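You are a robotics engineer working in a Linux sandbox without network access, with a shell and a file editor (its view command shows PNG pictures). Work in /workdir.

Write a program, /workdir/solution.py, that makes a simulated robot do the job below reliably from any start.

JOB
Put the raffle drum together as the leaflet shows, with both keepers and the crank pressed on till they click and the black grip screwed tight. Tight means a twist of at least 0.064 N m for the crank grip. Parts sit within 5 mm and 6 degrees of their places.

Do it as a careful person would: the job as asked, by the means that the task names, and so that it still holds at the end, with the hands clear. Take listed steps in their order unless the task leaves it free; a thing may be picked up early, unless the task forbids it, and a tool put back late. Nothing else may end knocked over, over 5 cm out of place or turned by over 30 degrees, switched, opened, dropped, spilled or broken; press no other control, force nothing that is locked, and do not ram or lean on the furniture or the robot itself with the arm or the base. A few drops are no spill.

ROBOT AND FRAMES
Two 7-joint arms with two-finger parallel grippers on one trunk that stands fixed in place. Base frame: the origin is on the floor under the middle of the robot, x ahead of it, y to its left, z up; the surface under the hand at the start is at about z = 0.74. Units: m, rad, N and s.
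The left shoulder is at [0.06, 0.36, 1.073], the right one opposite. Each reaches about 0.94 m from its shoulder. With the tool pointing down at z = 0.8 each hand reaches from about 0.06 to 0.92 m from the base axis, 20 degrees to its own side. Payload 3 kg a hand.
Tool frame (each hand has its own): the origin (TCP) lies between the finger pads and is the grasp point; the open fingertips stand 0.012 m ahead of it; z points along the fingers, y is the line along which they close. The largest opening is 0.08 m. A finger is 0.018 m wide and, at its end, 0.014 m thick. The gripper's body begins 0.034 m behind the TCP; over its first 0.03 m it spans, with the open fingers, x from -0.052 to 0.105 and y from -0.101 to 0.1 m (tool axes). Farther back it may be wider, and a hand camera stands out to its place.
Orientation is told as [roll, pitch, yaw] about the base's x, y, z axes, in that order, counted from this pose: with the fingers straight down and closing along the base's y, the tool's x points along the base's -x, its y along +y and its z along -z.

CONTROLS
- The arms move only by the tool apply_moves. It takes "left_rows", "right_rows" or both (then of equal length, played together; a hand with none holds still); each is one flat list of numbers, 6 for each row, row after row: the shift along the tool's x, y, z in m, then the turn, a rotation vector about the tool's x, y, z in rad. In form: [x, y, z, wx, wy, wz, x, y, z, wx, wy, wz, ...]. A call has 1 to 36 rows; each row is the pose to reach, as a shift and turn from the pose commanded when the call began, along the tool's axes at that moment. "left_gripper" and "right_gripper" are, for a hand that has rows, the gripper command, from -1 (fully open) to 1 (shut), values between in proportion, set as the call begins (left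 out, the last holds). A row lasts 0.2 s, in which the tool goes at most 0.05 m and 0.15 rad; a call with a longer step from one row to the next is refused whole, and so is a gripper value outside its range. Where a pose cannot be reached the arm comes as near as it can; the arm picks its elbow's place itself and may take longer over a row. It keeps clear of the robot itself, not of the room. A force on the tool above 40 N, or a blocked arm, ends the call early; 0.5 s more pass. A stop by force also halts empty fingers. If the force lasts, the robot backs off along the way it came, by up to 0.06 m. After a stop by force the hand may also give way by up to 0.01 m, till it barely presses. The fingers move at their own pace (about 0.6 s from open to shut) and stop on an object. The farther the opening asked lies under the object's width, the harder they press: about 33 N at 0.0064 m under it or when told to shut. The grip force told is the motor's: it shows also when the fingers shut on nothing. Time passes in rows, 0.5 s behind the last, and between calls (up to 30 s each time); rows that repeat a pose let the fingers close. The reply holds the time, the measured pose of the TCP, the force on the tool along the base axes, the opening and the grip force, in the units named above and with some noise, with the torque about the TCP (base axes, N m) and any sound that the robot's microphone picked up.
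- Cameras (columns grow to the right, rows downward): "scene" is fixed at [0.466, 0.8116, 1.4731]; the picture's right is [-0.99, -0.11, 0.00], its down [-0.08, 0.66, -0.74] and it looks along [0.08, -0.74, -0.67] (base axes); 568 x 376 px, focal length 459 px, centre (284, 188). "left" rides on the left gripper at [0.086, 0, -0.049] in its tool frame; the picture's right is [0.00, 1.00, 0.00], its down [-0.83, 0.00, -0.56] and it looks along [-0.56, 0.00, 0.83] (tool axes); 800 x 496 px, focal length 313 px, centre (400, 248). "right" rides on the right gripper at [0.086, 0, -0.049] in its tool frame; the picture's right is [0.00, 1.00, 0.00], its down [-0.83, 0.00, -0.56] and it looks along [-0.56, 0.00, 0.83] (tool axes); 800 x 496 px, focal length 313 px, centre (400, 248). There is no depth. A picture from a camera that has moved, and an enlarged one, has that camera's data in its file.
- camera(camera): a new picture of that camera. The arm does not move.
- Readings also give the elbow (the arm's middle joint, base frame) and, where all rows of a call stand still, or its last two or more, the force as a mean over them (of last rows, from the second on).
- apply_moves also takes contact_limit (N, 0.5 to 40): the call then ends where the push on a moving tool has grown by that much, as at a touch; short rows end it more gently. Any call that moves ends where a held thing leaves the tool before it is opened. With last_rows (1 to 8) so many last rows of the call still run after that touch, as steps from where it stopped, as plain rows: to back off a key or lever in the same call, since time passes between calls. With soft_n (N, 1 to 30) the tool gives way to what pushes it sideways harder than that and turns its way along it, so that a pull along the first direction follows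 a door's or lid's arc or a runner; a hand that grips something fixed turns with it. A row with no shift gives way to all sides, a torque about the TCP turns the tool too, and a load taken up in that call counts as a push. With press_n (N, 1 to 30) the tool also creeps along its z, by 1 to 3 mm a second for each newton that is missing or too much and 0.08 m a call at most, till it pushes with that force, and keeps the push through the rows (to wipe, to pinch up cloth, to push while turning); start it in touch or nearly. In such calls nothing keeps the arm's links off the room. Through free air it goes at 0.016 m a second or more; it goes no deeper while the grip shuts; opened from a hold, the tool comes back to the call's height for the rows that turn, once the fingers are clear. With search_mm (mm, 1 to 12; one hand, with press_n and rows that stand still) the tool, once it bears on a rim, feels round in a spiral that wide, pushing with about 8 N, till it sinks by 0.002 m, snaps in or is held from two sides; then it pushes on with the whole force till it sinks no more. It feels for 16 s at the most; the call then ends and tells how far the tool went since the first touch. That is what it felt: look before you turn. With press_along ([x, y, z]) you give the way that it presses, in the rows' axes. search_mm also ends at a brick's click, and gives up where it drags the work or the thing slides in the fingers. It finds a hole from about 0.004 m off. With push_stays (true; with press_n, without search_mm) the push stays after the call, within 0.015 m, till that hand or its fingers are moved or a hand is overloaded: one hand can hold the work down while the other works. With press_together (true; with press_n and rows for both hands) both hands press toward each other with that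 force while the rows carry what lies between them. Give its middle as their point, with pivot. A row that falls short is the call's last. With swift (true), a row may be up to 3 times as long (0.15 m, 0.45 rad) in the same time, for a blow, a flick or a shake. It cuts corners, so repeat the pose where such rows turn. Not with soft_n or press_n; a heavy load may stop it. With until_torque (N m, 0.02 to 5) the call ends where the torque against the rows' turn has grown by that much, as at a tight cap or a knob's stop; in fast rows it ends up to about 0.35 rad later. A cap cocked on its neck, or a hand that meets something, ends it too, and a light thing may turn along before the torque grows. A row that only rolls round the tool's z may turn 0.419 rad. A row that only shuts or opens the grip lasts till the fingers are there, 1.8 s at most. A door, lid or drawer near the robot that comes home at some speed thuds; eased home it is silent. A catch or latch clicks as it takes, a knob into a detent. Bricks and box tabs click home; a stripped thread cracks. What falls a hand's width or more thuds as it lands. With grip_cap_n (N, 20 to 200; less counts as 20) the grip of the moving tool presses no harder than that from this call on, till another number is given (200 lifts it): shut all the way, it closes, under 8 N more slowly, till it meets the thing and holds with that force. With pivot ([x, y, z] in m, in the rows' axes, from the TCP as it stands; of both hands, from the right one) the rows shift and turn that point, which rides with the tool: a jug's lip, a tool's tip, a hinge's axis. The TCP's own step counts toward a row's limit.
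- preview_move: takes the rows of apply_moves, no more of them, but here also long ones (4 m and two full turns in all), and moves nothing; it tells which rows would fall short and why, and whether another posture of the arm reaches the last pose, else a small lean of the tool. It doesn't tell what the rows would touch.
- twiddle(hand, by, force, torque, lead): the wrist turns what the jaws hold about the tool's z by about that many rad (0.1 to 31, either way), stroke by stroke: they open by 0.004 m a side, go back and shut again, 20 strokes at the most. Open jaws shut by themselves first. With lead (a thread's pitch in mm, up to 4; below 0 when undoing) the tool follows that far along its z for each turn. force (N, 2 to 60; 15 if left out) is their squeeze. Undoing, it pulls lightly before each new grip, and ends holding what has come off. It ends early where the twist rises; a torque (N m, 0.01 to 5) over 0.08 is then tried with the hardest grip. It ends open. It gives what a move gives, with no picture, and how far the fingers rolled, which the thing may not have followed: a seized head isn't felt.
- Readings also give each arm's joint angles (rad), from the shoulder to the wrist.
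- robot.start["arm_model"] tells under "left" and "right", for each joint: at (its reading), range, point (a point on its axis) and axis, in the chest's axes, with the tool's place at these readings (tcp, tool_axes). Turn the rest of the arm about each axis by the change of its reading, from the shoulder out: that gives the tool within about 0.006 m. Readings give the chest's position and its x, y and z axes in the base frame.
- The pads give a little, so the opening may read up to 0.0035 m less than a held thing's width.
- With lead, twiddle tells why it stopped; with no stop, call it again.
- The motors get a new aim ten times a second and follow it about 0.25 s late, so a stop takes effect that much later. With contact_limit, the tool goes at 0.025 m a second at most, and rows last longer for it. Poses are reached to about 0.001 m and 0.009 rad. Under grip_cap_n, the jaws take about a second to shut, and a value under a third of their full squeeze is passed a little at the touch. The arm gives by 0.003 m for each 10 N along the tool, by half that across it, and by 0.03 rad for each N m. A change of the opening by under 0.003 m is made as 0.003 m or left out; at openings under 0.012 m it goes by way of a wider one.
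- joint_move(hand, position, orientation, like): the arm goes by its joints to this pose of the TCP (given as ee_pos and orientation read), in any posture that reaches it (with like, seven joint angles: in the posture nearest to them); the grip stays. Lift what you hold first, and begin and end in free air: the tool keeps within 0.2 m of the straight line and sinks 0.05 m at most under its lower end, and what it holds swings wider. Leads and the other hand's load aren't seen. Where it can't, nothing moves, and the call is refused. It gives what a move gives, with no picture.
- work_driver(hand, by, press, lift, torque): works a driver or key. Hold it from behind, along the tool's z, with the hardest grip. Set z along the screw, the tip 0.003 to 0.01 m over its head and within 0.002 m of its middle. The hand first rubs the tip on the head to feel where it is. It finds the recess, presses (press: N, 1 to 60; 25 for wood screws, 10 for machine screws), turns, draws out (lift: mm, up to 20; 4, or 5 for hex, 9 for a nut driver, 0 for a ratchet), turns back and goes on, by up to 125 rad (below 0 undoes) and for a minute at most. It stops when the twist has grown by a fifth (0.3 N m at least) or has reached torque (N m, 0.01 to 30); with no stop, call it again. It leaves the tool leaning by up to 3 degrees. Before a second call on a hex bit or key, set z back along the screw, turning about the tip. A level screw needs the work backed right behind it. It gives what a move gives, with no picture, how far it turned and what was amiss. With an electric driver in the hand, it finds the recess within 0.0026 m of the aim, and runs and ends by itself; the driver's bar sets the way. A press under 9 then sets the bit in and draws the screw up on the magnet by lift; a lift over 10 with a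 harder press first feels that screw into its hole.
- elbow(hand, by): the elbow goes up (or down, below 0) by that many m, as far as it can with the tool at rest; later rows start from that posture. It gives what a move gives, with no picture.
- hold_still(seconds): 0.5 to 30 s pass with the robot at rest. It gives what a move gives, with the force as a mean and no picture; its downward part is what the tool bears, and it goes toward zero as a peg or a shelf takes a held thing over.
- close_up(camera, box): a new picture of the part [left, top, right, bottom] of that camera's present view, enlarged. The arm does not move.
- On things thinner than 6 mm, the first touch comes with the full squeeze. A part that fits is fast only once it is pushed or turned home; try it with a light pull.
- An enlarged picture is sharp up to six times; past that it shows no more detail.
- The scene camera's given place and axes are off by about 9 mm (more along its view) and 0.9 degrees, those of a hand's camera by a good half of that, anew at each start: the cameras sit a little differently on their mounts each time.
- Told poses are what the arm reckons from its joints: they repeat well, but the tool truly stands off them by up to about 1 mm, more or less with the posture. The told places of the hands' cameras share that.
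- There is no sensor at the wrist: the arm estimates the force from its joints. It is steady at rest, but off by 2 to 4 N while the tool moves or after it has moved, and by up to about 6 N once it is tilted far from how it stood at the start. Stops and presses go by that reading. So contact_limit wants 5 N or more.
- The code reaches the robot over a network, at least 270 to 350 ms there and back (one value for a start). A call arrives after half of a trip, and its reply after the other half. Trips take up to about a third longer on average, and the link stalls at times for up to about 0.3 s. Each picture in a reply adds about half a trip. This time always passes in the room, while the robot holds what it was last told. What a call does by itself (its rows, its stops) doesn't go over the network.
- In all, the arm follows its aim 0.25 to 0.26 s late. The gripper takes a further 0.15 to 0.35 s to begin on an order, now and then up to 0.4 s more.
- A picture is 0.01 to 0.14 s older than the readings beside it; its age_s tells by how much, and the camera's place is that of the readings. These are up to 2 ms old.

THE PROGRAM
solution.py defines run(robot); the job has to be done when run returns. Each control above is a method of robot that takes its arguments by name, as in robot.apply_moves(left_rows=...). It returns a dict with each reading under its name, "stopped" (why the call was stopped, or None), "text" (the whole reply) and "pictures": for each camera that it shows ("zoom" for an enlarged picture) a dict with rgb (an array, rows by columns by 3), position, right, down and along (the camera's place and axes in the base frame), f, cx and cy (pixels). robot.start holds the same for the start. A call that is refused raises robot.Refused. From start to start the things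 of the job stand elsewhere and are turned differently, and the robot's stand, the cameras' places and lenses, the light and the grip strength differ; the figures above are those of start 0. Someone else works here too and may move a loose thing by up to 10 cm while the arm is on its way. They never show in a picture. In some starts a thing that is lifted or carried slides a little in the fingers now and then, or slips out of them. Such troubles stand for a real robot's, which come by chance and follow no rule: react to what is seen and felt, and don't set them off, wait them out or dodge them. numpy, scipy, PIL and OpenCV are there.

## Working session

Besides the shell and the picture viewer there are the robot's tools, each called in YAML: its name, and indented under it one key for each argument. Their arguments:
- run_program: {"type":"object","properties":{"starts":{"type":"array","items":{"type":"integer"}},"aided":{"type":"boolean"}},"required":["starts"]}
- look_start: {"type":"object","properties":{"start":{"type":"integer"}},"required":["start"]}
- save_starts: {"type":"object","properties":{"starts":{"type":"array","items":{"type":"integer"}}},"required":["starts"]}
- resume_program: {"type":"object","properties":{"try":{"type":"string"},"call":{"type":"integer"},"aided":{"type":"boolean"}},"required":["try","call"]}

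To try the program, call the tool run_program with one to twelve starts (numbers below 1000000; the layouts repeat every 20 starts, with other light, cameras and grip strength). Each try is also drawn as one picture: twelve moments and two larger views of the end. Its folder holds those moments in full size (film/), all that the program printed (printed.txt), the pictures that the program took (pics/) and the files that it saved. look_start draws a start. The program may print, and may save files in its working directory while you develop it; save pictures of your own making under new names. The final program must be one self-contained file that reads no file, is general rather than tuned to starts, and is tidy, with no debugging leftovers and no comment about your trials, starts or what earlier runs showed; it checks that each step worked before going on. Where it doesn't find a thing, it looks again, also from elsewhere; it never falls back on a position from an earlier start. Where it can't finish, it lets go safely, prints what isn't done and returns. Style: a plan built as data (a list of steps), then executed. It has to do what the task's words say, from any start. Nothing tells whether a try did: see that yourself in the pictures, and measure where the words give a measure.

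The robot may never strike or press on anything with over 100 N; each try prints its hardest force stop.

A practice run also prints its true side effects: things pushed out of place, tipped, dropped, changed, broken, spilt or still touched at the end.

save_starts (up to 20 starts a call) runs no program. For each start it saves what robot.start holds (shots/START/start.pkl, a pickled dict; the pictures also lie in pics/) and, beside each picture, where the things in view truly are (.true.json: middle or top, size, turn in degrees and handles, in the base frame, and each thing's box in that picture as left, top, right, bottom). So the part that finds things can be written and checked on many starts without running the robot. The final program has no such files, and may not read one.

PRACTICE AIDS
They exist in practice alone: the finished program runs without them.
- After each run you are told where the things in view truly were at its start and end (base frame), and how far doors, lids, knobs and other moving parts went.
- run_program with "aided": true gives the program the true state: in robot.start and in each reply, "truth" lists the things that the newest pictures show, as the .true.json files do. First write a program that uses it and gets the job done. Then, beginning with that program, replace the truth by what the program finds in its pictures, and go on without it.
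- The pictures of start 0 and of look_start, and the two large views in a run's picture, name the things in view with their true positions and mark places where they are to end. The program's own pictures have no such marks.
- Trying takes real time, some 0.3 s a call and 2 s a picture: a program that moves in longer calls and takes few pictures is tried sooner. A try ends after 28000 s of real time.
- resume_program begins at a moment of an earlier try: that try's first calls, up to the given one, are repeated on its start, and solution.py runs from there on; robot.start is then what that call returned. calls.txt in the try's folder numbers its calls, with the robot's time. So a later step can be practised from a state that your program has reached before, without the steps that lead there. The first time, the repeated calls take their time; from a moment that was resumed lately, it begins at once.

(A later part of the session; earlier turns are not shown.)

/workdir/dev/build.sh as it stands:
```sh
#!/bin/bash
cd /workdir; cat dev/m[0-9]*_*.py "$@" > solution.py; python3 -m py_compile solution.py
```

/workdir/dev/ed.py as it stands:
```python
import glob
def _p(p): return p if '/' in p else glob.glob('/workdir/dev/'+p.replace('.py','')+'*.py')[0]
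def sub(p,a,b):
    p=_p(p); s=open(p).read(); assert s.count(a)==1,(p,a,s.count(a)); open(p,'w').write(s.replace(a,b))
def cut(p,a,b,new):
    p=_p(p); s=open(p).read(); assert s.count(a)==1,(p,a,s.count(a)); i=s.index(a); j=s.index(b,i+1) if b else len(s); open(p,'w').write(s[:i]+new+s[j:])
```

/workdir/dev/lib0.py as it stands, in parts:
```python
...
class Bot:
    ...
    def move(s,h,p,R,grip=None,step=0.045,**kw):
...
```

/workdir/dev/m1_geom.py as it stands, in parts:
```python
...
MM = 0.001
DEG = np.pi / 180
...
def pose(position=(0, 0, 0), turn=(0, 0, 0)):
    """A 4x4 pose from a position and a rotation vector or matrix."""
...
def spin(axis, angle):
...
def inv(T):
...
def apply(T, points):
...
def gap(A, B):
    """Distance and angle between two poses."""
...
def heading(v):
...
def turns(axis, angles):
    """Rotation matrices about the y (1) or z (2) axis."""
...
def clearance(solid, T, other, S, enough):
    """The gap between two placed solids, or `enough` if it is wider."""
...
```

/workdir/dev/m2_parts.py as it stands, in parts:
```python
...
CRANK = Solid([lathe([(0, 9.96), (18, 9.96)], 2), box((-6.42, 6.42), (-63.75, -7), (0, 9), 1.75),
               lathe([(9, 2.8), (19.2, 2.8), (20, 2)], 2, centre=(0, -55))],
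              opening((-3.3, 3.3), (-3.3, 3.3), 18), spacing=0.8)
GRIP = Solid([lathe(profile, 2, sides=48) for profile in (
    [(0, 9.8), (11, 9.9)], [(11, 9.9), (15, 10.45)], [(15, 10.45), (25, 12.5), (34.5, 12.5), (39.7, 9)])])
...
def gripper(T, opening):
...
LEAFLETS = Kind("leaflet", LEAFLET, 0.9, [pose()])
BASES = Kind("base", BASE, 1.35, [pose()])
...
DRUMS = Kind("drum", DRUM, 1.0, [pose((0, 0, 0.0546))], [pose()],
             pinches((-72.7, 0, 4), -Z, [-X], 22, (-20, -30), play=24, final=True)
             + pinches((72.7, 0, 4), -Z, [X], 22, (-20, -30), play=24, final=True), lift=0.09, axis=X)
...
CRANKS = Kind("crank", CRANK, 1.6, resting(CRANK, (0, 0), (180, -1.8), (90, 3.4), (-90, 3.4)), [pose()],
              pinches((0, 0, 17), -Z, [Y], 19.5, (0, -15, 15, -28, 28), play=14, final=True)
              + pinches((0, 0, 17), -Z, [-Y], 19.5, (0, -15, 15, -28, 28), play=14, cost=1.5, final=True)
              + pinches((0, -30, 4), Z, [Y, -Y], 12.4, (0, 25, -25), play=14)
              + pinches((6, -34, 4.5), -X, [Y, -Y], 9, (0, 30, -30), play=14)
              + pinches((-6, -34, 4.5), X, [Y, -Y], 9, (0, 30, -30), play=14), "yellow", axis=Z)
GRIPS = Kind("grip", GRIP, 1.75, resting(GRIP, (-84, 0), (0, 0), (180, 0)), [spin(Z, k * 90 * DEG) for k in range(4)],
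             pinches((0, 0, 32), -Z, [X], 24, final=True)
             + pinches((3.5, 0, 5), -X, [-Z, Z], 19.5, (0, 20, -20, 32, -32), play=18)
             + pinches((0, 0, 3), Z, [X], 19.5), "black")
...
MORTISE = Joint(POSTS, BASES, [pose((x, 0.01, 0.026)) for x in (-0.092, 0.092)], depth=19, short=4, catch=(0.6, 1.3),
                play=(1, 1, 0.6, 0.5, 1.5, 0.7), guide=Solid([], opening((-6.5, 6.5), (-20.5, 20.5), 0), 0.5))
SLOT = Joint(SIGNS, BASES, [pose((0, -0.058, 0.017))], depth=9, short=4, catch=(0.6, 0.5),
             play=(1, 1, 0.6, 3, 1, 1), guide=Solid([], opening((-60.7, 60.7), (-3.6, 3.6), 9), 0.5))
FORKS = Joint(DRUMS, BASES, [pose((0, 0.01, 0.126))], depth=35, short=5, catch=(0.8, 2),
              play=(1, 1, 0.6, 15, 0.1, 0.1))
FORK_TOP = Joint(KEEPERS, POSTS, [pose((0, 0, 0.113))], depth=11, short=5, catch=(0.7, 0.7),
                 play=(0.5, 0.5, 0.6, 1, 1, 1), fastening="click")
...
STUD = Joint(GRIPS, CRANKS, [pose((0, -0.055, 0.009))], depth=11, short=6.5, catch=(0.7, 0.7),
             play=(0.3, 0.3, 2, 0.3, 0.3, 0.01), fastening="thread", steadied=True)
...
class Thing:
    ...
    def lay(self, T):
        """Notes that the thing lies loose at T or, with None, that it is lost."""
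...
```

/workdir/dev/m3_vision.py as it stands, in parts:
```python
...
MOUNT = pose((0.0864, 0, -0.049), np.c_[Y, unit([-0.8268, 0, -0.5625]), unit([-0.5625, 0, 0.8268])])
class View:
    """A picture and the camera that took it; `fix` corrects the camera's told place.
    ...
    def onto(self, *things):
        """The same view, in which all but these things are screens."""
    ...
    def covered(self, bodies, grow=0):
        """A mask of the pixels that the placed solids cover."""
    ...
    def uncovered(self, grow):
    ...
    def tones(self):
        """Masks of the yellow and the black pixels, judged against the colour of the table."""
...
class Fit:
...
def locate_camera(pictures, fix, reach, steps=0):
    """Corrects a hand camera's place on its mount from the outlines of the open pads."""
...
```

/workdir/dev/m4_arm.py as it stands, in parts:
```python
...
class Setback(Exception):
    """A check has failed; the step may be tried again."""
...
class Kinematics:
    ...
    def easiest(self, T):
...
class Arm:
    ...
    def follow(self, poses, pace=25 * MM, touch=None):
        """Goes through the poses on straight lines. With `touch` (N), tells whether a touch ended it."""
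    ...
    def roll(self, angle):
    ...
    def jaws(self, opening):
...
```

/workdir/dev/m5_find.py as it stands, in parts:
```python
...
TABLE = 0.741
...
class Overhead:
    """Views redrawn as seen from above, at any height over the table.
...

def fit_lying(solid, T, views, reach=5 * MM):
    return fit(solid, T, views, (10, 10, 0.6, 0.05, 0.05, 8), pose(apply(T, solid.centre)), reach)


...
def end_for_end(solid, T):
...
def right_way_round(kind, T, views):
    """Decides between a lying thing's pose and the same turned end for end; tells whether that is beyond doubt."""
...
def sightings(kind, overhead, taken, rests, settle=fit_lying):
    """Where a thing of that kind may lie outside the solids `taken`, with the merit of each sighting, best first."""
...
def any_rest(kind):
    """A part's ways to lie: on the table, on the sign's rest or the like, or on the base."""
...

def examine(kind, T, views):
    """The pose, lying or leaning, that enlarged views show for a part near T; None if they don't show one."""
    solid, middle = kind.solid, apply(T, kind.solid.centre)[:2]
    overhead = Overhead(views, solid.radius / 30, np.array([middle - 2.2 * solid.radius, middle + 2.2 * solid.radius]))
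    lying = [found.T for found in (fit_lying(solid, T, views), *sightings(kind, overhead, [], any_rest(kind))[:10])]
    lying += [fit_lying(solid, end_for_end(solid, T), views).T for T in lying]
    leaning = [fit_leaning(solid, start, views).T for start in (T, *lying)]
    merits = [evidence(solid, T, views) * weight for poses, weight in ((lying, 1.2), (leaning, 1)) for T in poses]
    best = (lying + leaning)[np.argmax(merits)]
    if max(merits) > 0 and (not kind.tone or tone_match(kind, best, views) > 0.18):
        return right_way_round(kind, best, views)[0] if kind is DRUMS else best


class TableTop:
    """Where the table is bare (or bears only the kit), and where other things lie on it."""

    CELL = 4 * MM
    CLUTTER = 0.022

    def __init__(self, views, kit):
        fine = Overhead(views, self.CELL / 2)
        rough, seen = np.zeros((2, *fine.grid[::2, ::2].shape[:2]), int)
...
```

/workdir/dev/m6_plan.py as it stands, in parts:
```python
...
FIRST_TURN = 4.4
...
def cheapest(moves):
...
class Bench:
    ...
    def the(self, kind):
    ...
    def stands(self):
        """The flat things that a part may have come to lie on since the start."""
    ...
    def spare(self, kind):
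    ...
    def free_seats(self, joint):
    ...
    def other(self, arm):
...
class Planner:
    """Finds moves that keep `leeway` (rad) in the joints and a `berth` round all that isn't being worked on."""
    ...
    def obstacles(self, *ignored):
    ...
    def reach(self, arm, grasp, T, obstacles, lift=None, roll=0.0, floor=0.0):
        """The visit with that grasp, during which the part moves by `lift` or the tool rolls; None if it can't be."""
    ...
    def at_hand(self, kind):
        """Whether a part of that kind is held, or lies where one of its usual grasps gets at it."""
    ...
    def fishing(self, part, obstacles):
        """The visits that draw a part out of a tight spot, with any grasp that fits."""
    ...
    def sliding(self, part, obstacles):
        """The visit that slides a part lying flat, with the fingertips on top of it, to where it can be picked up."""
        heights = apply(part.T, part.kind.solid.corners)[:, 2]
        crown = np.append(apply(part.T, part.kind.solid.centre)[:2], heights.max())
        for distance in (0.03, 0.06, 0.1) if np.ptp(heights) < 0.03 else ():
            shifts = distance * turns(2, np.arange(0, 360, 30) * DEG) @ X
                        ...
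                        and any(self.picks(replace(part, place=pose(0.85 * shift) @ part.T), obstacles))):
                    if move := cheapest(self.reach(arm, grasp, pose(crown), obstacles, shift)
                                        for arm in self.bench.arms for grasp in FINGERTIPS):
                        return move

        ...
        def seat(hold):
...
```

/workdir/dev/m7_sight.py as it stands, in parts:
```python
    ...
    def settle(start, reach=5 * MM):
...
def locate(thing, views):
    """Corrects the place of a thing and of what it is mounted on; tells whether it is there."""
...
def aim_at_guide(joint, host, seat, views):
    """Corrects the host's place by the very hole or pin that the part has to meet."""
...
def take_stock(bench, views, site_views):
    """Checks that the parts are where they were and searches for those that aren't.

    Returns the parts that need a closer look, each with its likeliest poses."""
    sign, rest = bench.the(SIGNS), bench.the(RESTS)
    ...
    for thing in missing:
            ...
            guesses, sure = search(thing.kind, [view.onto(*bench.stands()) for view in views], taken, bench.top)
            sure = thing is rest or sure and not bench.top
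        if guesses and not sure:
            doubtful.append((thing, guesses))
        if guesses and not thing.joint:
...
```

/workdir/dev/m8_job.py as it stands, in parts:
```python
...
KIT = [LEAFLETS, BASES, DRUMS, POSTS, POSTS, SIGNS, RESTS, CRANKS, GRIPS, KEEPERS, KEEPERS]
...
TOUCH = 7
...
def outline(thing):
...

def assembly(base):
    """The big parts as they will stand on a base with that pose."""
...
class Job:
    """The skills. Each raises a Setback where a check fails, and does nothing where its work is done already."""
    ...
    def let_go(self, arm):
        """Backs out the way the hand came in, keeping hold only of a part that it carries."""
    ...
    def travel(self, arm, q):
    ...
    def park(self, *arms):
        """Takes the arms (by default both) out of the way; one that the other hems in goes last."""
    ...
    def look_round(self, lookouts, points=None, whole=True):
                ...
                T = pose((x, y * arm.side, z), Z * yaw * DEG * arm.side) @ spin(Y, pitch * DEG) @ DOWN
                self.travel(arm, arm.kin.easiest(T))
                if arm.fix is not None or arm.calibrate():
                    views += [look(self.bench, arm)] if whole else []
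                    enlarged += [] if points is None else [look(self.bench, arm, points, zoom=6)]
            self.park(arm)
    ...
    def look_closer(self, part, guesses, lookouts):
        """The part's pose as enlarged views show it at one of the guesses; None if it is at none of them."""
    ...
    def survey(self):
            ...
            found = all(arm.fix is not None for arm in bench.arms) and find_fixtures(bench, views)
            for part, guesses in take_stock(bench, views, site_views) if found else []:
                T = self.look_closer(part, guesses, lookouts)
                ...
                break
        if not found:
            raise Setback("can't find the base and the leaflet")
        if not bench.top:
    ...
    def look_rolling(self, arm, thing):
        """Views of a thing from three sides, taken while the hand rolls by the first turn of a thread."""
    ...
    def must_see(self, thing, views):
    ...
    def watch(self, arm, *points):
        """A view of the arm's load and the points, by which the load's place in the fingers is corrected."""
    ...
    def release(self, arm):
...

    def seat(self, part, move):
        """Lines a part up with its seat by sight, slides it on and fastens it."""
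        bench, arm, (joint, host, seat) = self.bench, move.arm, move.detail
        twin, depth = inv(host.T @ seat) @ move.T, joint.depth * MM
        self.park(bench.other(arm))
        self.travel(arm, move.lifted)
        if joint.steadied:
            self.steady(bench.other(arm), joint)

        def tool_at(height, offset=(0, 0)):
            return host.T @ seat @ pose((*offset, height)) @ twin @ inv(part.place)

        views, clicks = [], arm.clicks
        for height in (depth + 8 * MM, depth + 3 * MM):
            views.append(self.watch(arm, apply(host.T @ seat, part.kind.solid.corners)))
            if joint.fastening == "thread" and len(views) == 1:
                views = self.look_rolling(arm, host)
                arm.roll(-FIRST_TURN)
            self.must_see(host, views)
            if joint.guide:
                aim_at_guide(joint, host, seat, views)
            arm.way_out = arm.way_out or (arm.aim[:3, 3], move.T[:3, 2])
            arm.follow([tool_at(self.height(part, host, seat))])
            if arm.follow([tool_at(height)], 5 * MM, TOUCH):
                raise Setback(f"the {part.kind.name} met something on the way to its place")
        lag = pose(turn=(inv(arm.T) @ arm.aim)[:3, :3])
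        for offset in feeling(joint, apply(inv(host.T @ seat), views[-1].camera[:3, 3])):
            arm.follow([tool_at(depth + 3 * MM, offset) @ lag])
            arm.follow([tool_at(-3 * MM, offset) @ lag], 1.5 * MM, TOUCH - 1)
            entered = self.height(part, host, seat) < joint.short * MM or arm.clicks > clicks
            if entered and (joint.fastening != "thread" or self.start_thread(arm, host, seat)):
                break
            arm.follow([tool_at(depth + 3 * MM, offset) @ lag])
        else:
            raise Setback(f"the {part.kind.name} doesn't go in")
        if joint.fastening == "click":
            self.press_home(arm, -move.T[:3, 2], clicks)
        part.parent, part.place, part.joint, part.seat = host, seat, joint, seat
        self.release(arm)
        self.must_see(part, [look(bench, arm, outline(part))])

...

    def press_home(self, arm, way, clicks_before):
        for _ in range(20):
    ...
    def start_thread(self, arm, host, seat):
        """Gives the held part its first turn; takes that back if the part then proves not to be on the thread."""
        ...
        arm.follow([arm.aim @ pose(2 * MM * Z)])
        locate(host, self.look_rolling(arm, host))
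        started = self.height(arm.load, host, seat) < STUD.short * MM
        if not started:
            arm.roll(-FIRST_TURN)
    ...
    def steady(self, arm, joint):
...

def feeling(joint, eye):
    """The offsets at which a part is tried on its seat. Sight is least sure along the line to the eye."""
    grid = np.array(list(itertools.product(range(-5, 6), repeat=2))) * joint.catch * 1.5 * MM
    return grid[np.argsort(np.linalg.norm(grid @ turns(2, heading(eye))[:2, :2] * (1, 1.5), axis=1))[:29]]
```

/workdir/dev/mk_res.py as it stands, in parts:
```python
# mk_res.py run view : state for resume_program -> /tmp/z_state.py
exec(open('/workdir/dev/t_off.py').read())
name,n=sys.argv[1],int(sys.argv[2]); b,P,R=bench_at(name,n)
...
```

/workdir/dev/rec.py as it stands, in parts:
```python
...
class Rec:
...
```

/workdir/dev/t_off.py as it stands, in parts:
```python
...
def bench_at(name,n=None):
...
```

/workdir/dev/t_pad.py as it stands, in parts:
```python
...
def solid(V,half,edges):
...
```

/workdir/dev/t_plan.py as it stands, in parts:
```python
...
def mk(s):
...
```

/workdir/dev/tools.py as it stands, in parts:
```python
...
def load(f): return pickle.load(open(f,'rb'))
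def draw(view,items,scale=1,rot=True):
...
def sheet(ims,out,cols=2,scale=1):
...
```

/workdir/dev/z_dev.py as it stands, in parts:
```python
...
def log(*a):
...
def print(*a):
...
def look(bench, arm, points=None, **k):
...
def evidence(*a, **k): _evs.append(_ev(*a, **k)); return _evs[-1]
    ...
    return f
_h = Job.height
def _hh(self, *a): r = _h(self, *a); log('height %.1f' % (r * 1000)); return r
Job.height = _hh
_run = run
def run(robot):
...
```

View /workdir/pics/a.png

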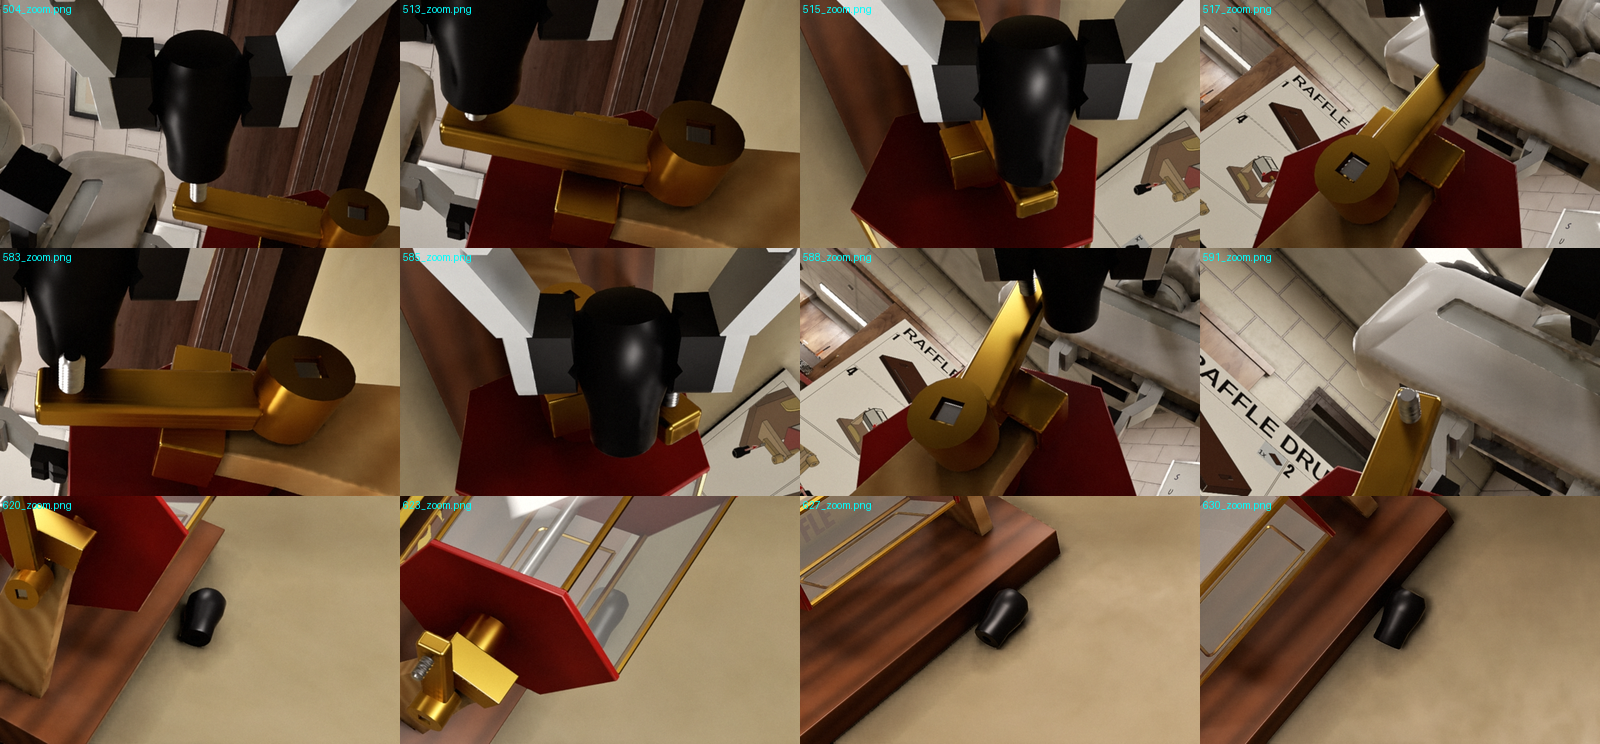

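```bash
cd /workdir && export OMP_NUM_THREADS=1 OPENBLAS_NUM_THREADS=1 && python - <<'E'
import glob,re
for d in sorted(glob.glob('runs/029*')+glob.glob('runs/03[036]*')):
    t=open(d+'/log.txt').read()
    for m in re.finditer(r'SEAT grip (\w+).*?\n(.*?)(?=PRINT|BRING|MOUNT|SURVEY|TIGHTEN)',t,re.S):
        h=re.findall(r'height (\S+)',m.group(2))[2:]
        if h: print(d[-3:].strip('t'),m.group(1)[0],' '.join(h),end=' | ')
E
cat > dev/raw.py <<'E'
# views from the pictures of a final-build run: W=Raw('038_start275'); W.view(620)
exec(open('/workdir/dev/t_off.py').read())
class Raw:
    def __init__(s,name):
        s.d=f'/workdir/runs/{name}/pics/'; s.f={int(f.split('/')[-1].split('_')[0]):f for f in sorted(glob.glob(s.d+'*.png'))}; s.ids=sorted(s.f); s.fix={}
        for arm in ('left','right'):
            n=next(i for i in s.ids[1:] if arm in s.f[i]); k=s.ids.index(n)
            fix,_=locate_camera([s.pic(n)],np.eye(4),4*MM,steps=4); s.fix[arm],sc=locate_camera([s.pic(i) for i in s.ids[k+1:k+3]],fix,1*MM)
    def pic(s,n): return dict(json.load(open(s.f[n][:-4]+'.json')),rgb=cv2.imread(s.f[n])[...,::-1])
    def view(s,n,arm=None): return View(s.pic(n),s.fix[arm or ('left' if 'left' in s.f[n] else 'right')])
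E
cat > /tmp/a.py <<'E'
exec(open('/workdir/dev/raw.py').read())
W=Raw('038_start275'); B=pose((0.685,0.027,TABLE),Z*143*DEG)
vs=[W.view(n,a) for n,a in zip((620,623,627,630),('left','left','right','right'))]
for v in vs: v.scene=dict(enumerate(assembly(B)))
T=pose((0.666,-0.076,TABLE),Z*66*DEG)@GRIPS.rests[0]
_t=tone_match; sc=[]
def tone_match(k,T,v): sc.append((_t(k,T,v),T)); return sc[-1][0]
print(examine(GRIPS,T,vs)); T=sc[-1][1]; print(sc[-1][0],apply(T,GRIP.centre),evidence(GRIP,T,vs),[_t(GRIPS,T,[v]) for v in vs])
for v in vs:
    m=v.covered([(GRIP,T)])&v.uncovered(1); print(m.sum(),v.tones['black'][m].mean() if m.any() else 0)
E
python /tmp/a.py
```

```text
100 r 1.9 | 105 l 10.5 4.3 3.0 | 107 l 1.6 -1.1 -2.1 -1.8 -1.5 -0.4 -2.2 -2.6 3.1 -2.6 4.1 | 108 r 2.5 | 109 r 10.9 -2.1 5.6 0.7 | 114 l 2.6 | 116 r 2.8 -3.1 3.1 | 117 r 3.6 5.0 | 119 r 1.5 | 121 r 9.4 2.4 1.8 | 122 l 2.3 2.8 | 123 r 10.3 -2.1 1.2 | 124 r 3.5 3.4 | 126 r 3.3 3.4 | 127 l 1.9 1.4 | 130 r 3.3 2.8 | 131 r 10.4 5.0 1.9 | 132 r 4.1 2.7 | 133 r 11.0 -1.6 2.2 | 135 r 3.9 1.8 | 203 r 2.4 2.2 | 208 r 2.8 2.2 | 214 l 2.1 -0.2 | 216 r 11.0 4.9 3.5 | 217 r 10.8 -1.6 1.6 | 222 l 1.3 1.9 | 227 l 1.5 2.6 | 232 r 3.6 3.3 | 236 r 3.1 3.0 | 239 r 2.7 0.6 | 241 r 3.3 3.0 | 244 r 2.8 3.1 | 245 l 9.6 -1.3 2.3 | 246 r 9.1 -0.9 1.6 | 249 r 3.5 3.2 | 250 r 2.9 2.4 | 251 r 9.9 -1.5 1.7 | 253 r 10.5 3.7 2.6 | 255 l 1.3 1.4 | 256 r 11.5 -1.8 1.9 | 258 r 4.0 1.8 | None
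0.14188859478070762 [ 0.662 -0.075  0.755] 163.18190389275549 [np.float64(0.4466700356041598), 0.0, np.float64(-0.16289284604274457), np.float64(-0.21466209171046202)]
8023 0.9238439486476381
0 0
7908 0.7678300455235205
8182 0.848814470789538
```

```bash
cd /workdir && export OMP_NUM_THREADS=1 OPENBLAS_NUM_THREADS=1 && cat > dev/t_ex.py <<'E'
exec(open('/workdir/dev/t_off.py').read())
for d in sorted(sum((glob.glob('/workdir/runs/'+a) for a in sys.argv[1:]),[])):
    name=d.split('/')[-1]
    try: R=Rec(name)
    except Exception as e: continue
    for kind,k,vs,st,T,sc in R.rec:
        if kind!='examine' or not KIT[k].tone: continue
        b,P,_=bench_at(name,vs[0]); K_=KIT[k]
        t=min([x for x in b.things if x.kind is K_ and x.place is not None],key=lambda x:gap(x.T,T)[0])
        out=[]
        for i in vs:
            view=R.view(i,b.things).onto(t,*b.stands()); free = view.uncovered(1)
            inner, near, far = (view.covered([(K_.solid, T)], grow) & free for grow in (0, 2, 6)); tone=view.tones[K_.tone]
            if inner.sum()>30: out.append('%d/%d'%(100*tone[inner].mean(),100*tone[far&~near].mean()))
        print(name[:3],name[9:],K_.name,*out,end=' | ')
E
timeout 550 python dev/t_ex.py '02[6-9]*' '03[0-7]*'; cd runs/038_start262/pics; python ../../../dev/mont.py /workdir/pics/a.png 3 0.6 180 $(ls | grep png | sort -n | tail -8 | sed -n '1p;3p;4p'); cp /workdir/pics/a.png /workdir/pics/b.png; ls | grep png | sort -n | awk -F_ '$1>330' | head -60 | tr '\n' ' ' | sed 's/.png//g'
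```

```text
026 51 crank 86/0 82/0 77/0 46/0 | 027 67 keeper 88/2 86/12 85/0 92/0 | 027 67 keeper 92/0 90/0 83/46 | 027 78 sign 95/0 80/0 77/15 76/0 | 028 85 keeper 69/14 42/18 | 028 85 sign 15/3 1/0 | 028 89 sign 88/0 80/0 58/22 69/18 | 029 109 crank 85/0 81/0 84/7 51/1 | 029 109 grip 78/29 75/28 88/28 83/11 | 029 113 sign 41/1 85/0 84/9 84/13 | 029 113 sign 85/0 86/0 84/0 32/0 | 029 118 crank 85/0 76/11 76/15 27/0 | 029 118 grip 73/21 77/25 77/42 80/43 | 029 119 crank 77/0 74/7 54/11 77/0 | 029 119 crank 73/3 85/5 77/0 42/0 | 029 119 grip 85/9 76/7 80/36 76/7 | 030 122 keeper 34/5 75/5 45/0 | 030 122 grip 63/11 82/15 72/24 48/0 | 030 138 crank 82/2 81/0 86/0 84/0 | 030 138 grip 0/0 | 033 209 keeper 86/0 49/6 71/24 67/7 | 033 214 sign 81/0 77/0 79/3 79/4 | 033 222 keeper 80/0 0/1 83/0 45/0 | 033 227 crank 78/12 74/18 80/0 81/0 | 033 232 crank 77/16 89/4 86/0 16/7 | 033 239 grip 90/18 80/19 80/19 86/20 | 035 209 keeper 80/0 32/3 69/1 75/0 | 036 240 keeper 16/4 0/0 19/10 1/0 | 036 240 keeper 16/6 0/0 19/16 11/1 | 036 240 keeper 16/5 0/0 21/18 11/1 | 036 250 crank 79/0 82/0 82/0 11/0 | 036 251 crank 84/0 79/0 73/0 80/0 | 036 251 grip 85/32 89/9 81/22 85/0 | 036 251 grip 87/17 82/18 73/15 13/0 | 036 256 sign 80/10 76/15 85/0 83/0 | 036 258 crank 78/0 83/0 74/7 21/0 | 036 258 crank 87/0 71/0 75/13 39/11 | 036 258 crank 73/0 68/0 52/41 | 037 240 keeper 2/0 76/16 | 334_zoom 337_zoom 343_zoom 346_zoom 363_zoom 367_zoom 370_zoom 377_zoom 390_zoom 394_zoom 404_left 405_zoom 408_left 409_zoom 413_right 414_zoom 418_right 419_zoom 423_zoom 427_zoom 431_zoom 434_zoom 438_left 439_zoom 443_left 444_zoom 448_right 449_zoom 452_right 453_zoom 460_zoom 466_left 467_zoom 470_left 471_zoom 475_right 476_zoom 479_right 480_zoom 485_zoom 488_zoom 492_zoom 495_zoom 502_zoom 505_zoom 515_left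 516_zoom 519_left 520_zoom 524_right 525_zoom 528_right 529_zoom 534_zoom 537_zoom 541_zoom 544_zoom 549_left 550_zoom 553_left 
```

View /workdir/pics/b.png

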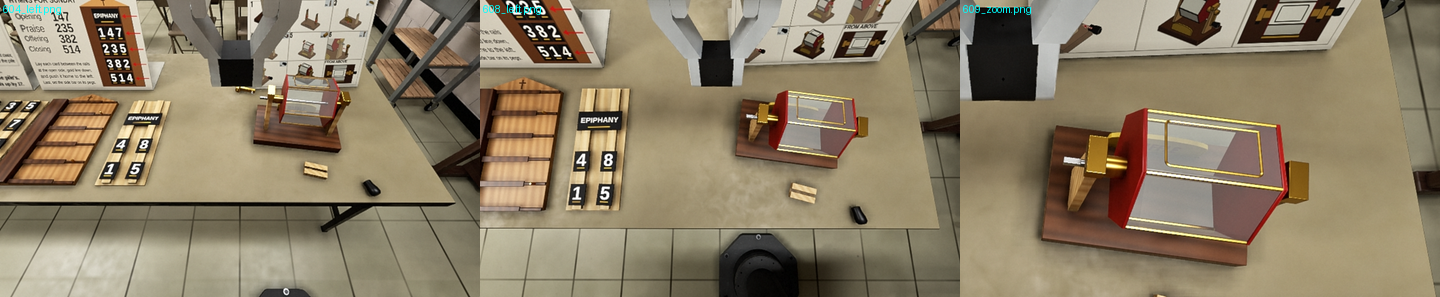

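```bash
cd /workdir && export OMP_NUM_THREADS=1 OPENBLAS_NUM_THREADS=1 && mkdir -p dev/bak38 && cp dev/m[0-9]_*.py dev/bak38/ && python - <<'E'
exec(open('dev/ed.py').read())
cut('m5','def tone_match','def fit_lying','''def tone_shares(kind, T, views):
    """For each view that shows the thing, how much of its outline and of a band round that has the thing's colour."""
    for view in views:
        free, tone = view.uncovered(1), view.tones[kind.tone]
        inner, near, far = (view.covered([(kind.solid, T)], grow) & free for grow in (0, 2, 6))
        if inner.sum() > 30:
            yield tone[inner].mean(), tone[far & ~near].sum() / max((far & ~near).sum(), 1)


def tone_match(kind, T, views):
    """How well the thing's colour fills its outline and stops there, in the better half of the views."""
    matches = sorted(inside - 2 * outside for inside, outside in tone_shares(kind, T, views))
    return np.mean(matches[len(matches) // 2:]) if matches else 0.0


''')
sub('m5','''    if max(merits) > 0 and (not kind.tone or tone_match(kind, best, views) > 0.18):
''','''    coloured = not kind.tone or any(inside - outside > 0.28 for inside, outside in tone_shares(kind, best, views))
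    if max(merits) > 0 and coloured:
''')
sub('m7','''            sure = thing is rest or sure and not bench.top
        if guesses and not sure:
''','''            sure = thing is rest or sure and not bench.top
        if not sure:
''')
sub('m7','each with its likeliest poses."""','each with its likeliest poses, if any."""')
cut('m8','''            for part, guesses in take_stock''','''        if not found:
            raise Setback("can't find the base''','''            complete = found
            for part, guesses in take_stock(bench, views, site_views) if found else []:
                T = self.look_closer(part, guesses, lookouts)
                complete &= T is not None
                if T is not None or not part.joint:
                    part.lay(T)
            if complete:
                break
''')
cut('m8','    def seat(self, part, move):','    def press_home','''    def seat(self, part, move):
        """Lines a part up with its seat by sight, feels for the seat, slides the part on and fastens it."""
        bench, arm, (joint, host, seat) = self.bench, move.arm, move.detail
        twin, depth, clicks = inv(host.T @ seat) @ move.T, joint.depth * MM, arm.clicks
        self.park(bench.other(arm))
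        self.travel(arm, move.lifted)
        if joint.steadied:
            self.steady(bench.other(arm), joint)

        def tool_at(height, offset=(0, 0)):
            return host.T @ seat @ pose((*offset, height)) @ twin @ inv(part.place)

        def line_up():
            views = []
            for height in (depth + 8 * MM, depth + 3 * MM):
                views.append(self.watch(arm, apply(host.T @ seat, part.kind.solid.corners)))
                if joint.fastening == "thread" and len(views) == 1:
                    views = self.look_rolling(arm, host)
                    arm.roll(-FIRST_TURN)
                self.must_see(host, views)
                if joint.guide:
                    aim_at_guide(joint, host, seat, views)
                arm.way_out = arm.way_out or (arm.aim[:3, 3], move.T[:3, 2])
                arm.follow([tool_at(off_seat(part, host, seat)[2])])
                if arm.follow([tool_at(height)], 5 * MM, TOUCH):
                    raise Setback(f"the {part.kind.name} met something on the way to its place")

        def goes_in(offsets):
            lag = pose(turn=(inv(arm.T) @ arm.aim)[:3, :3])
            for offset in offsets:
                arm.follow([tool_at(depth + 3 * MM, offset) @ lag])
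                arm.follow([tool_at(-3 * MM, offset) @ lag], 1.5 * MM, TOUCH - 1)
                if off_seat(part, host, seat)[2] < joint.short * MM or arm.clicks > clicks:
                    return joint.fastening != "thread" or self.start_thread(arm, host, seat)
                arm.follow([tool_at(depth + 3 * MM, offset) @ lag])
            return False

        round_about = iter(feeling(joint, (twin @ inv(part.place) @ MOUNT)[:3, 3]))
        for _ in range(7):
            line_up()
            if goes_in(itertools.chain([(0, 0)], itertools.islice(round_about, 4))):
                break
            self.let_go(arm)
        else:
            raise Setback(f"the {part.kind.name} doesn't go in")
        if joint.fastening == "click":
            self.press_home(arm, -move.T[:3, 2], clicks)
        part.parent, part.place, part.joint, part.seat = host, seat, joint, seat
        self.release(arm)
        self.must_see(part, [look(bench, arm, outline(part))])

''')
cut('m8','''        locate(host, self.look_rolling(arm, host))
''','''        if not started:''','''        host_seen = locate(host, self.look_rolling(arm, host))
        *aside, height = off_seat(arm.load, host, seat)
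        started = host_seen and height < STUD.short * MM and np.hypot(*aside) < 6 * MM
''')
sub('m8','''def assembly(base):''','''def off_seat(part, host, seat):
    """Where the part is, seen from its seat on the host."""
    return (inv(host.T @ seat) @ part.T)[:3, 3]


def assembly(base):''')
cut('m8','def feeling(',None,'''def feeling(joint, eye):
    """The offsets from its seat at which a part is tried. Sight is least sure along the line to the eye."""
    grid = np.array(list(itertools.product(range(-5, 6), repeat=2))) * joint.catch * 1.5 * MM
    return grid[np.argsort(np.linalg.norm(grid @ turns(2, heading(eye))[:2, :2] * (1, 1.5), axis=1))[1:29]]
''')
s=open('dev/z_dev.py').read()
a=s.index('_h = Job.height'); b=s.index('_run = run')
s=s[:a]+"_h = off_seat\ndef off_seat(*a): r = _h(*a); log('height %.1f aside %.1f %.1f' % tuple(r[[2, 0, 1]] * 1000)); return r\n"+s[b:]
open('dev/z_dev.py','w').write(s)
E
dev/build.sh dev/z_dev.py; cat dev/t_plan.py | head -40; cat > /tmp/a.py <<'E'
exec(open('/workdir/dev/raw.py').read())
W=Raw('038_start262'); b=mk(2); P=Planner(b); base=b.the(BASES)
for j in (MORTISE,MORTISE,SLOT,FORKS,FORK_TOP,FORK_TOP):
    t=b.spare(j.part)[0]; h,s=b.free_seats(j)[0]; t.parent,t.place,t.joint,t.seat=h,s,j,s
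vs=[W.view(n,a) for n,a in zip((423,427,431,434),('left','left','right','right'))]; c=b.the(CRANKS)
for v in vs: v.scene=dict(enumerate(assembly(base.T)+[b.the(LEAFLETS).body]))
T=examine(CRANKS,pose((0.847,0.201,TABLE),Z*0)@CRANKS.rests[2],vs); print(T,apply(T,CRANK.centre)); c.lay(T)
print(clearance(*c.body,*b.the(LEAFLETS).body,0.05),P.at_hand(CRANKS),cheapest(P.fishing(c,P.obstacles(c))),P.sliding(c,P.obstacles(c)))
pickle.dump(T,open('/tmp/T.pkl','wb'))
sheet([draw(v,[c.body]) for v in vs]+[draw(W.view(n,'left'),[c.body]) for n in (460,502,505)],'/workdir/pics/a.png',4,0.5)
E
python /tmp/a.py
```

```text
# planning-only walk through the job on surveyed layouts
exec(open('/workdir/dev/tools.py').read())
import time
cv2.setNumThreads(1)
K=[LEAFLETS,BASES,DRUMS,POSTS,POSTS,SIGNS,RESTS,CRANKS,GRIPS,KEEPERS,KEEPERS]
class FA(Arm):
    @property
    def T(s): return s.kin.tool(s.q)
    def put(s,q,w=None):
        s.readings[s.name+'_joint angles']=q
        if w is not None: s.readings[s.name+'_width']=w
def mk(s):
    st=load(f'/workdir/shots/{s%20}/start.pkl'); arms=[FA(None,n,st) for n in ('left','right')]
    b=Bench(arms,K); Ts,top=load(f'/workdir/dev/data/w{20+s%20}.pk')
    for t,T in zip(b.things,Ts): t.place=pose(MM*Z)@T
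    b.top=TableTop.__new__(TableTop); b.top.__dict__=top; b.top.bare=~grown(~grown(b.top.bare,4),4); b.top.clear=b.top.space([])
    for a in arms: a.put(a.parked)
    if s>=20:
        rng=np.random.default_rng(s)
        for t in b.things:
            if t.kind in (LEAFLETS,SIGNS,RESTS): continue
            for _ in range(60):
                c=pose(apply(t.T,t.kind.solid.centre)); a=rng.uniform(-np.pi,np.pi)*(1 if t.kind not in (POSTS,DRUMS) or s>=1000 else 0.1)
                T=pose((*rng.uniform(-0.06,0.06,2),0))@c@spin(Z,a)@inv(c)@t.T
                if b.top.space([o.body for o in b.things if o is not t])[b.top.footprint([(t.kind.solid,T)])].min()>0.018: t.place=T; break
    return b
def desc(m,kind): return '%s:%s%d(%.1f)'%(m.action[:4],m.arm.name[0].upper(),kind.grasps.index(m.grasp),m.cost)
def walk(s,ways=True):
    b=mk(s); P=Planner(b); out=[]; base=b.the(BASES); t00=time.time()
    def go(a,q,w):
        if ways:
            try:
                a.put(a.q,w); n=len(P.way(a,q))
                if n>3: out.append('way%d'%n)
            except Setback: out.append('NOWAY')
        a.put(q,w)
    def do(t,r,joint):
        for m in r:
            a=m.arm; o=b.other(a); out.append(desc(m,t.kind))
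            if m.action!='hand_over': go(o,o.parked,None)
[[-0.962  0.271 -0.009  0.848]
 [ 0.272  0.962 -0.03   0.227]
 [ 0.    -0.031 -1.     0.759]
 [ 0.     0.     0.     1.   ]] [0.841 0.201 0.75 ]
0.014040672681361582 False None Move(arm=<__main__.FA object at 0x7fccacad8ad0>, grasp=Grasp(G=array([[-0.453,  0.866,  0.211,  0.   ],
       [ 0.785,  0.5  , -0.366,  0.   ],
       [-0.423,  0.   , -0.906,  0.014],
       [ 0.   ,  0.   ,  0.   ,  1.   ]]), width=0.0, opening=0.0, cost=1.0, final=False), T=array([[1.   , 0.   , 0.   , 0.841],
       [0.   , 1.   , 0.   , 0.201],
       [0.   , 0.   , 1.   , 0.761],
       [0.   , 0.   , 0.   , 1.   ]]), cost=np.float64(2.4418470628644617), at=array([ 0.111,  1.096,  0.078,  1.202,  0.475,  0.624, -1.268]), back=array([ 0.065,  0.902,  0.089,  1.385,  0.474,  0.645, -1.288]), lifted=array([ 0.009,  0.976,  0.126,  1.428,  0.504,  0.548, -1.388]), lift=array([-0.03 ,  0.052,  0.   ]), action=None, detail=None)
```

View /workdir/pics/a.png

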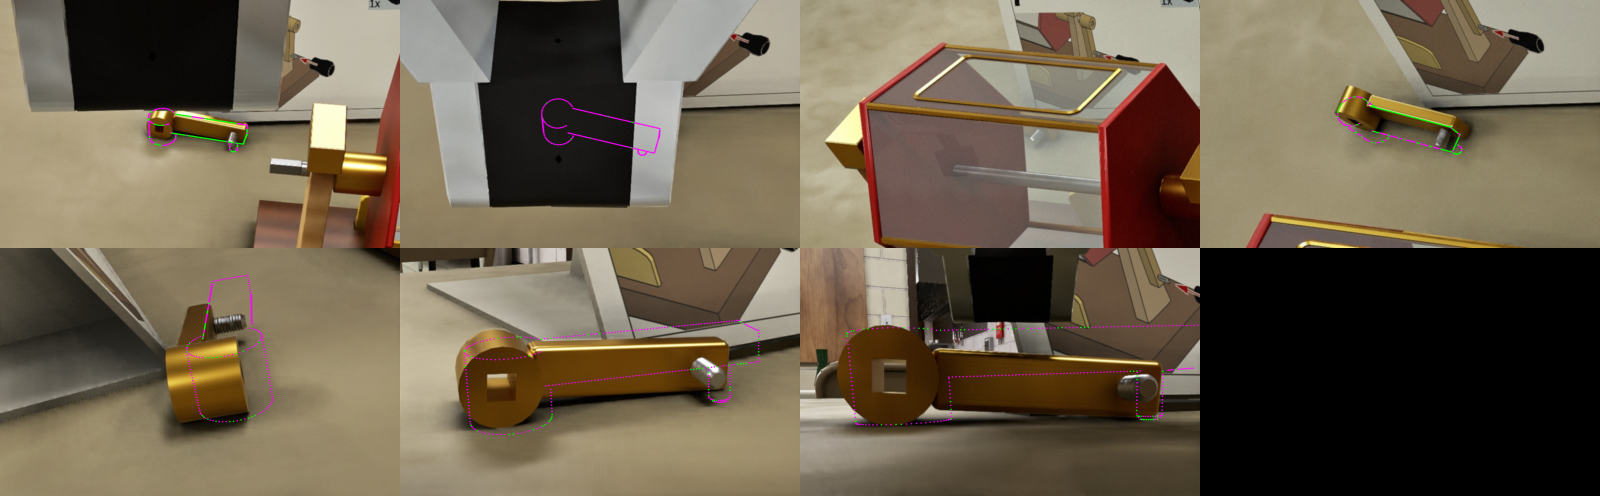

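```bash
cd /workdir && export OMP_NUM_THREADS=1 OPENBLAS_NUM_THREADS=1 && cat > /tmp/pre.py <<'E'
exec(open('/workdir/dev/raw.py').read())
W=Raw('038_start262'); b=mk(2); P=Planner(b); base=b.the(BASES)
for j in (MORTISE,MORTISE,SLOT,FORKS,FORK_TOP,FORK_TOP):
    t=b.spare(j.part)[0]; h,s=b.free_seats(j)[0]; t.parent,t.place,t.joint,t.seat=h,s,j,s
c=b.the(CRANKS); ims=[]
def V(ids,arms=('left','left','right','right')):
    vs=[W.view(n,a) for n,a in zip(ids,arms)]
    for v,a in zip(vs,arms): v.scene=dict(enumerate(assembly(base.T)+[b.the(LEAFLETS).body]+gripper(v.tool,0 if a=='left' else 0.034)[1:]))
    return vs
E
cat > /tmp/a.py <<'E'
exec(open('/tmp/pre.py').read())
for ids in ((423,427,431,434),(485,488,492,495),(534,537,541,544)):
    vs=V(ids); _e=evidence; E=[]
    def evidence(s,T,v): E.append((_e(s,T,v),T)); return E[-1][0]
    T=examine(CRANKS,pose((0.847,0.201,TABLE),Z*0)@CRANKS.rests[0],vs); evidence=_e; c.lay(T)
    print(T[2,:3],apply(T,CRANK.centre),[(round(e),S[2,:3].round(1).tolist()) for e,S in sorted(E,key=lambda x:-x[0])[:12:2]])
    for r in (2,3):
      for a in (-14,166):
        f=fit_lying(CRANK,pose((0.847,0.201,TABLE),Z*a*DEG)@CRANKS.rests[r],vs); print('  ',r,a,round(f.score,2),round(evidence(CRANK,f.T,vs)),f.T[:3,2],apply(f.T,CRANK.centre))
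    ims+=[draw(vs[k],[c.body]) for k in (0,3)]
sheet(ims,'/workdir/pics/a.png',2,0.6)
E
python /tmp/a.py
```

```text
[-0.183  0.05  -0.982] [0.851 0.202 0.746] [(167, [-0.2, 0.0, -1.0]), (107, [0.0, -0.0, 1.0]), (101, [-0.1, -0.0, 1.0]), (96, [1.0, 0.1, -0.0]), (91, [0.0, -0.0, -1.0]), (82, [-0.0, -0.0, 1.0])]
   2 -14 0.59 129 [ 0.979 -0.205 -0.   ] [0.849 0.2   0.75 ]
   2 166 0.51 88 [-0.962  0.273  0.   ] [0.847 0.2   0.749]
   3 -14 0.76 253 [-0.975  0.224  0.   ] [0.847 0.201 0.749]
   3 166 0.41 29 [ 0.973 -0.23  -0.   ] [0.849 0.2   0.749]
[-0.166  0.04  -0.985] [0.85  0.202 0.747] [(144, [-0.2, 0.0, -1.0]), (110, [0.0, -0.0, -1.0]), (96, [0.1, 0.0, 1.0]), (79, [-0.0, -0.0, -1.0]), (77, [-0.0, 0.0, -1.0]), (76, [-0.1, -0.1, 1.0])]
   2 -14 0.61 128 [ 0.979 -0.205 -0.   ] [0.848 0.201 0.751]
   2 166 0.54 112 [-0.962  0.274  0.   ] [0.846 0.2   0.749]
   3 -14 0.75 252 [-0.974  0.225  0.   ] [0.846 0.201 0.75 ]
   3 166 0.52 74 [ 0.977 -0.212 -0.   ] [0.85  0.2   0.749]
[-0.998  0.059  0.   ] [0.845 0.198 0.749] [(151, [-1.0, 0.1, 0.0]), (122, [0.0, -0.0, -1.0]), (96, [-1.0, 0.1, -0.1]), (91, [-0.0, -0.0, 1.0]), (79, [0.0, -0.0, 1.0]), (75, [1.0, 0.1, -0.0])]
   2 -14 0.56 85 [ 0.974 -0.226 -0.   ] [0.85  0.2   0.749]
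   2 166 0.5 70 [-0.96   0.278  0.   ] [0.847 0.201 0.749]
   3 -14 0.79 285 [-0.975  0.224  0.   ] [0.847 0.201 0.749]
   3 166 0.45 37 [ 0.977 -0.215 -0.   ] [0.849 0.2   0.749]
```

View /workdir/pics/a.png

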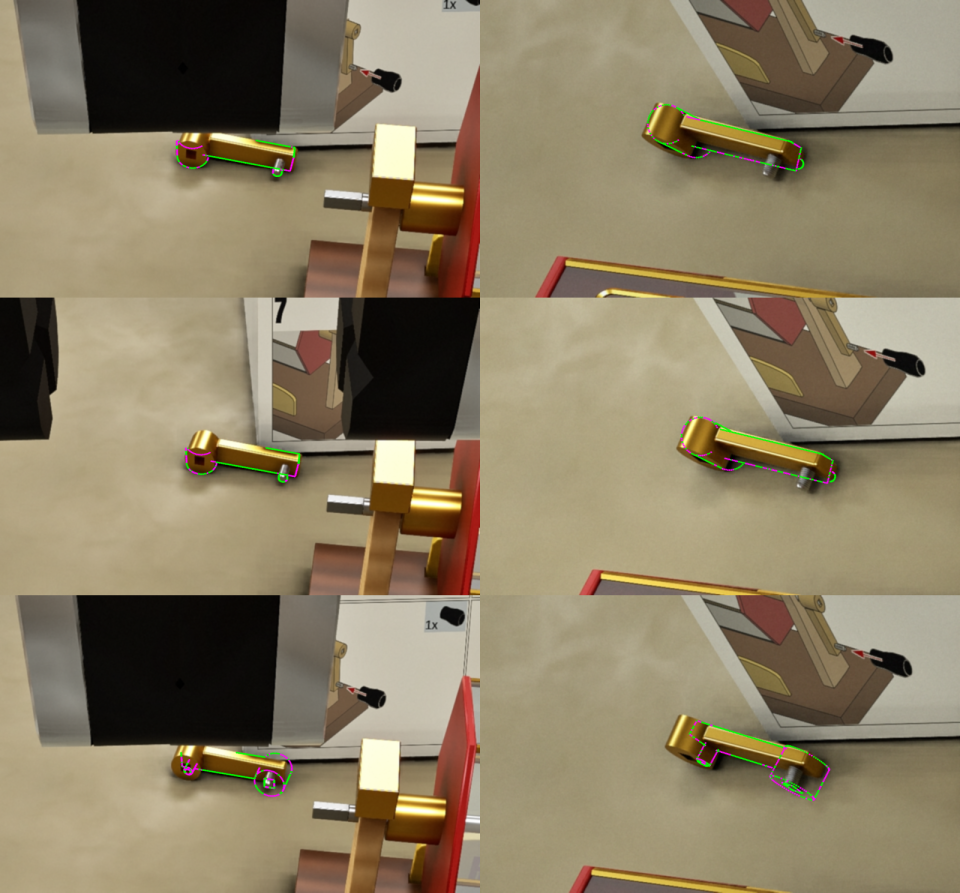

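```bash
cd /workdir && export OMP_NUM_THREADS=1 OPENBLAS_NUM_THREADS=1 && python - <<'E'
exec(open('dev/ed.py').read())
cut('m5','def examine','class TableTop','''def tumbles(kind, T):
    """All of a part's ways to lie at the place of T and square to it."""
    yaw = heading(T[:, np.abs(T[2, :3]).argmin()])
    place = pose((*apply(T, kind.solid.centre)[:2], TABLE), Z * yaw)
    lowest = apply(T, kind.solid.corners)[:, 2].min()
    return [place @ spin(Z, k * 90 * DEG) @ rest for rest in any_rest(kind) for k in range(4)
            if abs(apply(place @ rest, kind.solid.corners)[:, 2].min() - max(lowest, TABLE)) < 8 * MM]


def examine(kind, T, views):
    """The pose, lying or leaning, that enlarged views show for a part near T; None if they don't show one."""
    solid, middle = kind.solid, apply(T, kind.solid.centre)[:2]
    overhead = Overhead(views, solid.radius / 30, np.array([middle - 2.2 * solid.radius, middle + 2.2 * solid.radius]))

    def judged(settle, starts, weight=1.0):
        poses = (settle(solid, start, views).T for start in starts)
        return [Fit(P, evidence(solid, P, views) * weight, 1) for P in poses]

    starts = [T, *(found.T for found in sightings(kind, overhead, [], any_rest(kind))[:10])]
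    lying = judged(fit_lying, starts + [end_for_end(solid, start) for start in starts], 1.2)
    leaning = judged(fit_leaning, [T, *(found.T for found in lying)])
    for found in (max(leaning), max(lying)) * (kind is not DRUMS):
        lying += judged(fit_lying, tumbles(kind, found.T), 1.2)
    best = max(lying + leaning)
    coloured = not kind.tone or any(inside - outside > 0.28 for inside, outside in tone_shares(kind, best.T, views))
    if best.score > 0 and coloured:
        return right_way_round(kind, best.T, views)[0] if kind is DRUMS else best.T


''')
sub('m6','''                    if move := cheapest(self.reach(arm, grasp, pose(crown), obstacles, shift)
''','''                    if move := cheapest(self.reach(arm, grasp, pose(crown), obstacles, shift, floor=floor)
''')
sub('m6','''        for distance in (0.03, 0.06, 0.1) if''','''        floor = min(np.ptp(heights), 0.015)
        for distance in (0.03, 0.06, 0.1) if''')
sub('m8','''                self.travel(arm, arm.kin.easiest(T))
''','''                self.travel(arm, arm.kin.easiest(T))
                if arm.width < 0.075:
                    arm.jaws(0.08)
''')
E
cat > /tmp/a.py <<'E'
exec(open('/tmp/pre.py').read())
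for ids in ((423,427,431,434),(485,488,492,495),(534,537,541,544)):
    t0=time.time(); T=examine(CRANKS,pose((0.847,0.201,TABLE),Z*0)@CRANKS.rests[0],V(ids)); c.lay(T); print(T[:3,2],apply(T,CRANK.centre),time.time()-t0)
print(clearance(*c.body,*b.the(LEAFLETS).body,0.05))
m=P.sliding(c,P.obstacles(c)); print(P.at_hand(CRANKS),bool(cheapest(P.fishing(c,P.obstacles(c)))),m and (m.lift,m.grasp.G[:3,2]))
for berth in (-4,-7):
    Q=Planner(b,berth=berth*MM); m=Q.sliding(c,Q.obstacles(c)); print(berth+10,Q.at_hand(CRANKS),bool(cheapest(Q.fishing(c,Q.obstacles(c)))),m and (m.lift,m.grasp.G[:3,2]))
print(b.the(LEAFLETS).T); pickle.dump(T,open('/tmp/T.pkl','wb'))
sheet([draw(W.view(n,a),[c.body,b.the(LEAFLETS).body]) for n,a in ((434,'right'),(460,'left'),(502,'left'))],'/workdir/pics/a.png',3,0.6)
E
python /tmp/a.py
```

```text
[-0.975  0.224  0.   ] [0.847 0.201 0.749] 16.183831930160522
[-0.974  0.225  0.   ] [0.846 0.201 0.75 ] 15.828539609909058
[-0.975  0.224  0.   ] [0.847 0.201 0.749] 16.333225965499878
0.004373890865223301
False False None
6 False False (array([-0.03 ,  0.052,  0.   ]), array([ 0.211, -0.366, -0.906]))
3 False False (array([-0.03 ,  0.052,  0.   ]), array([ 0.211, -0.366, -0.906]))
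[[ 0.048  0.999  0.     0.967]
 [-0.999  0.048 -0.    -0.014]
 [-0.    -0.     1.     0.741]
 [ 0.     0.     0.     1.   ]]
```

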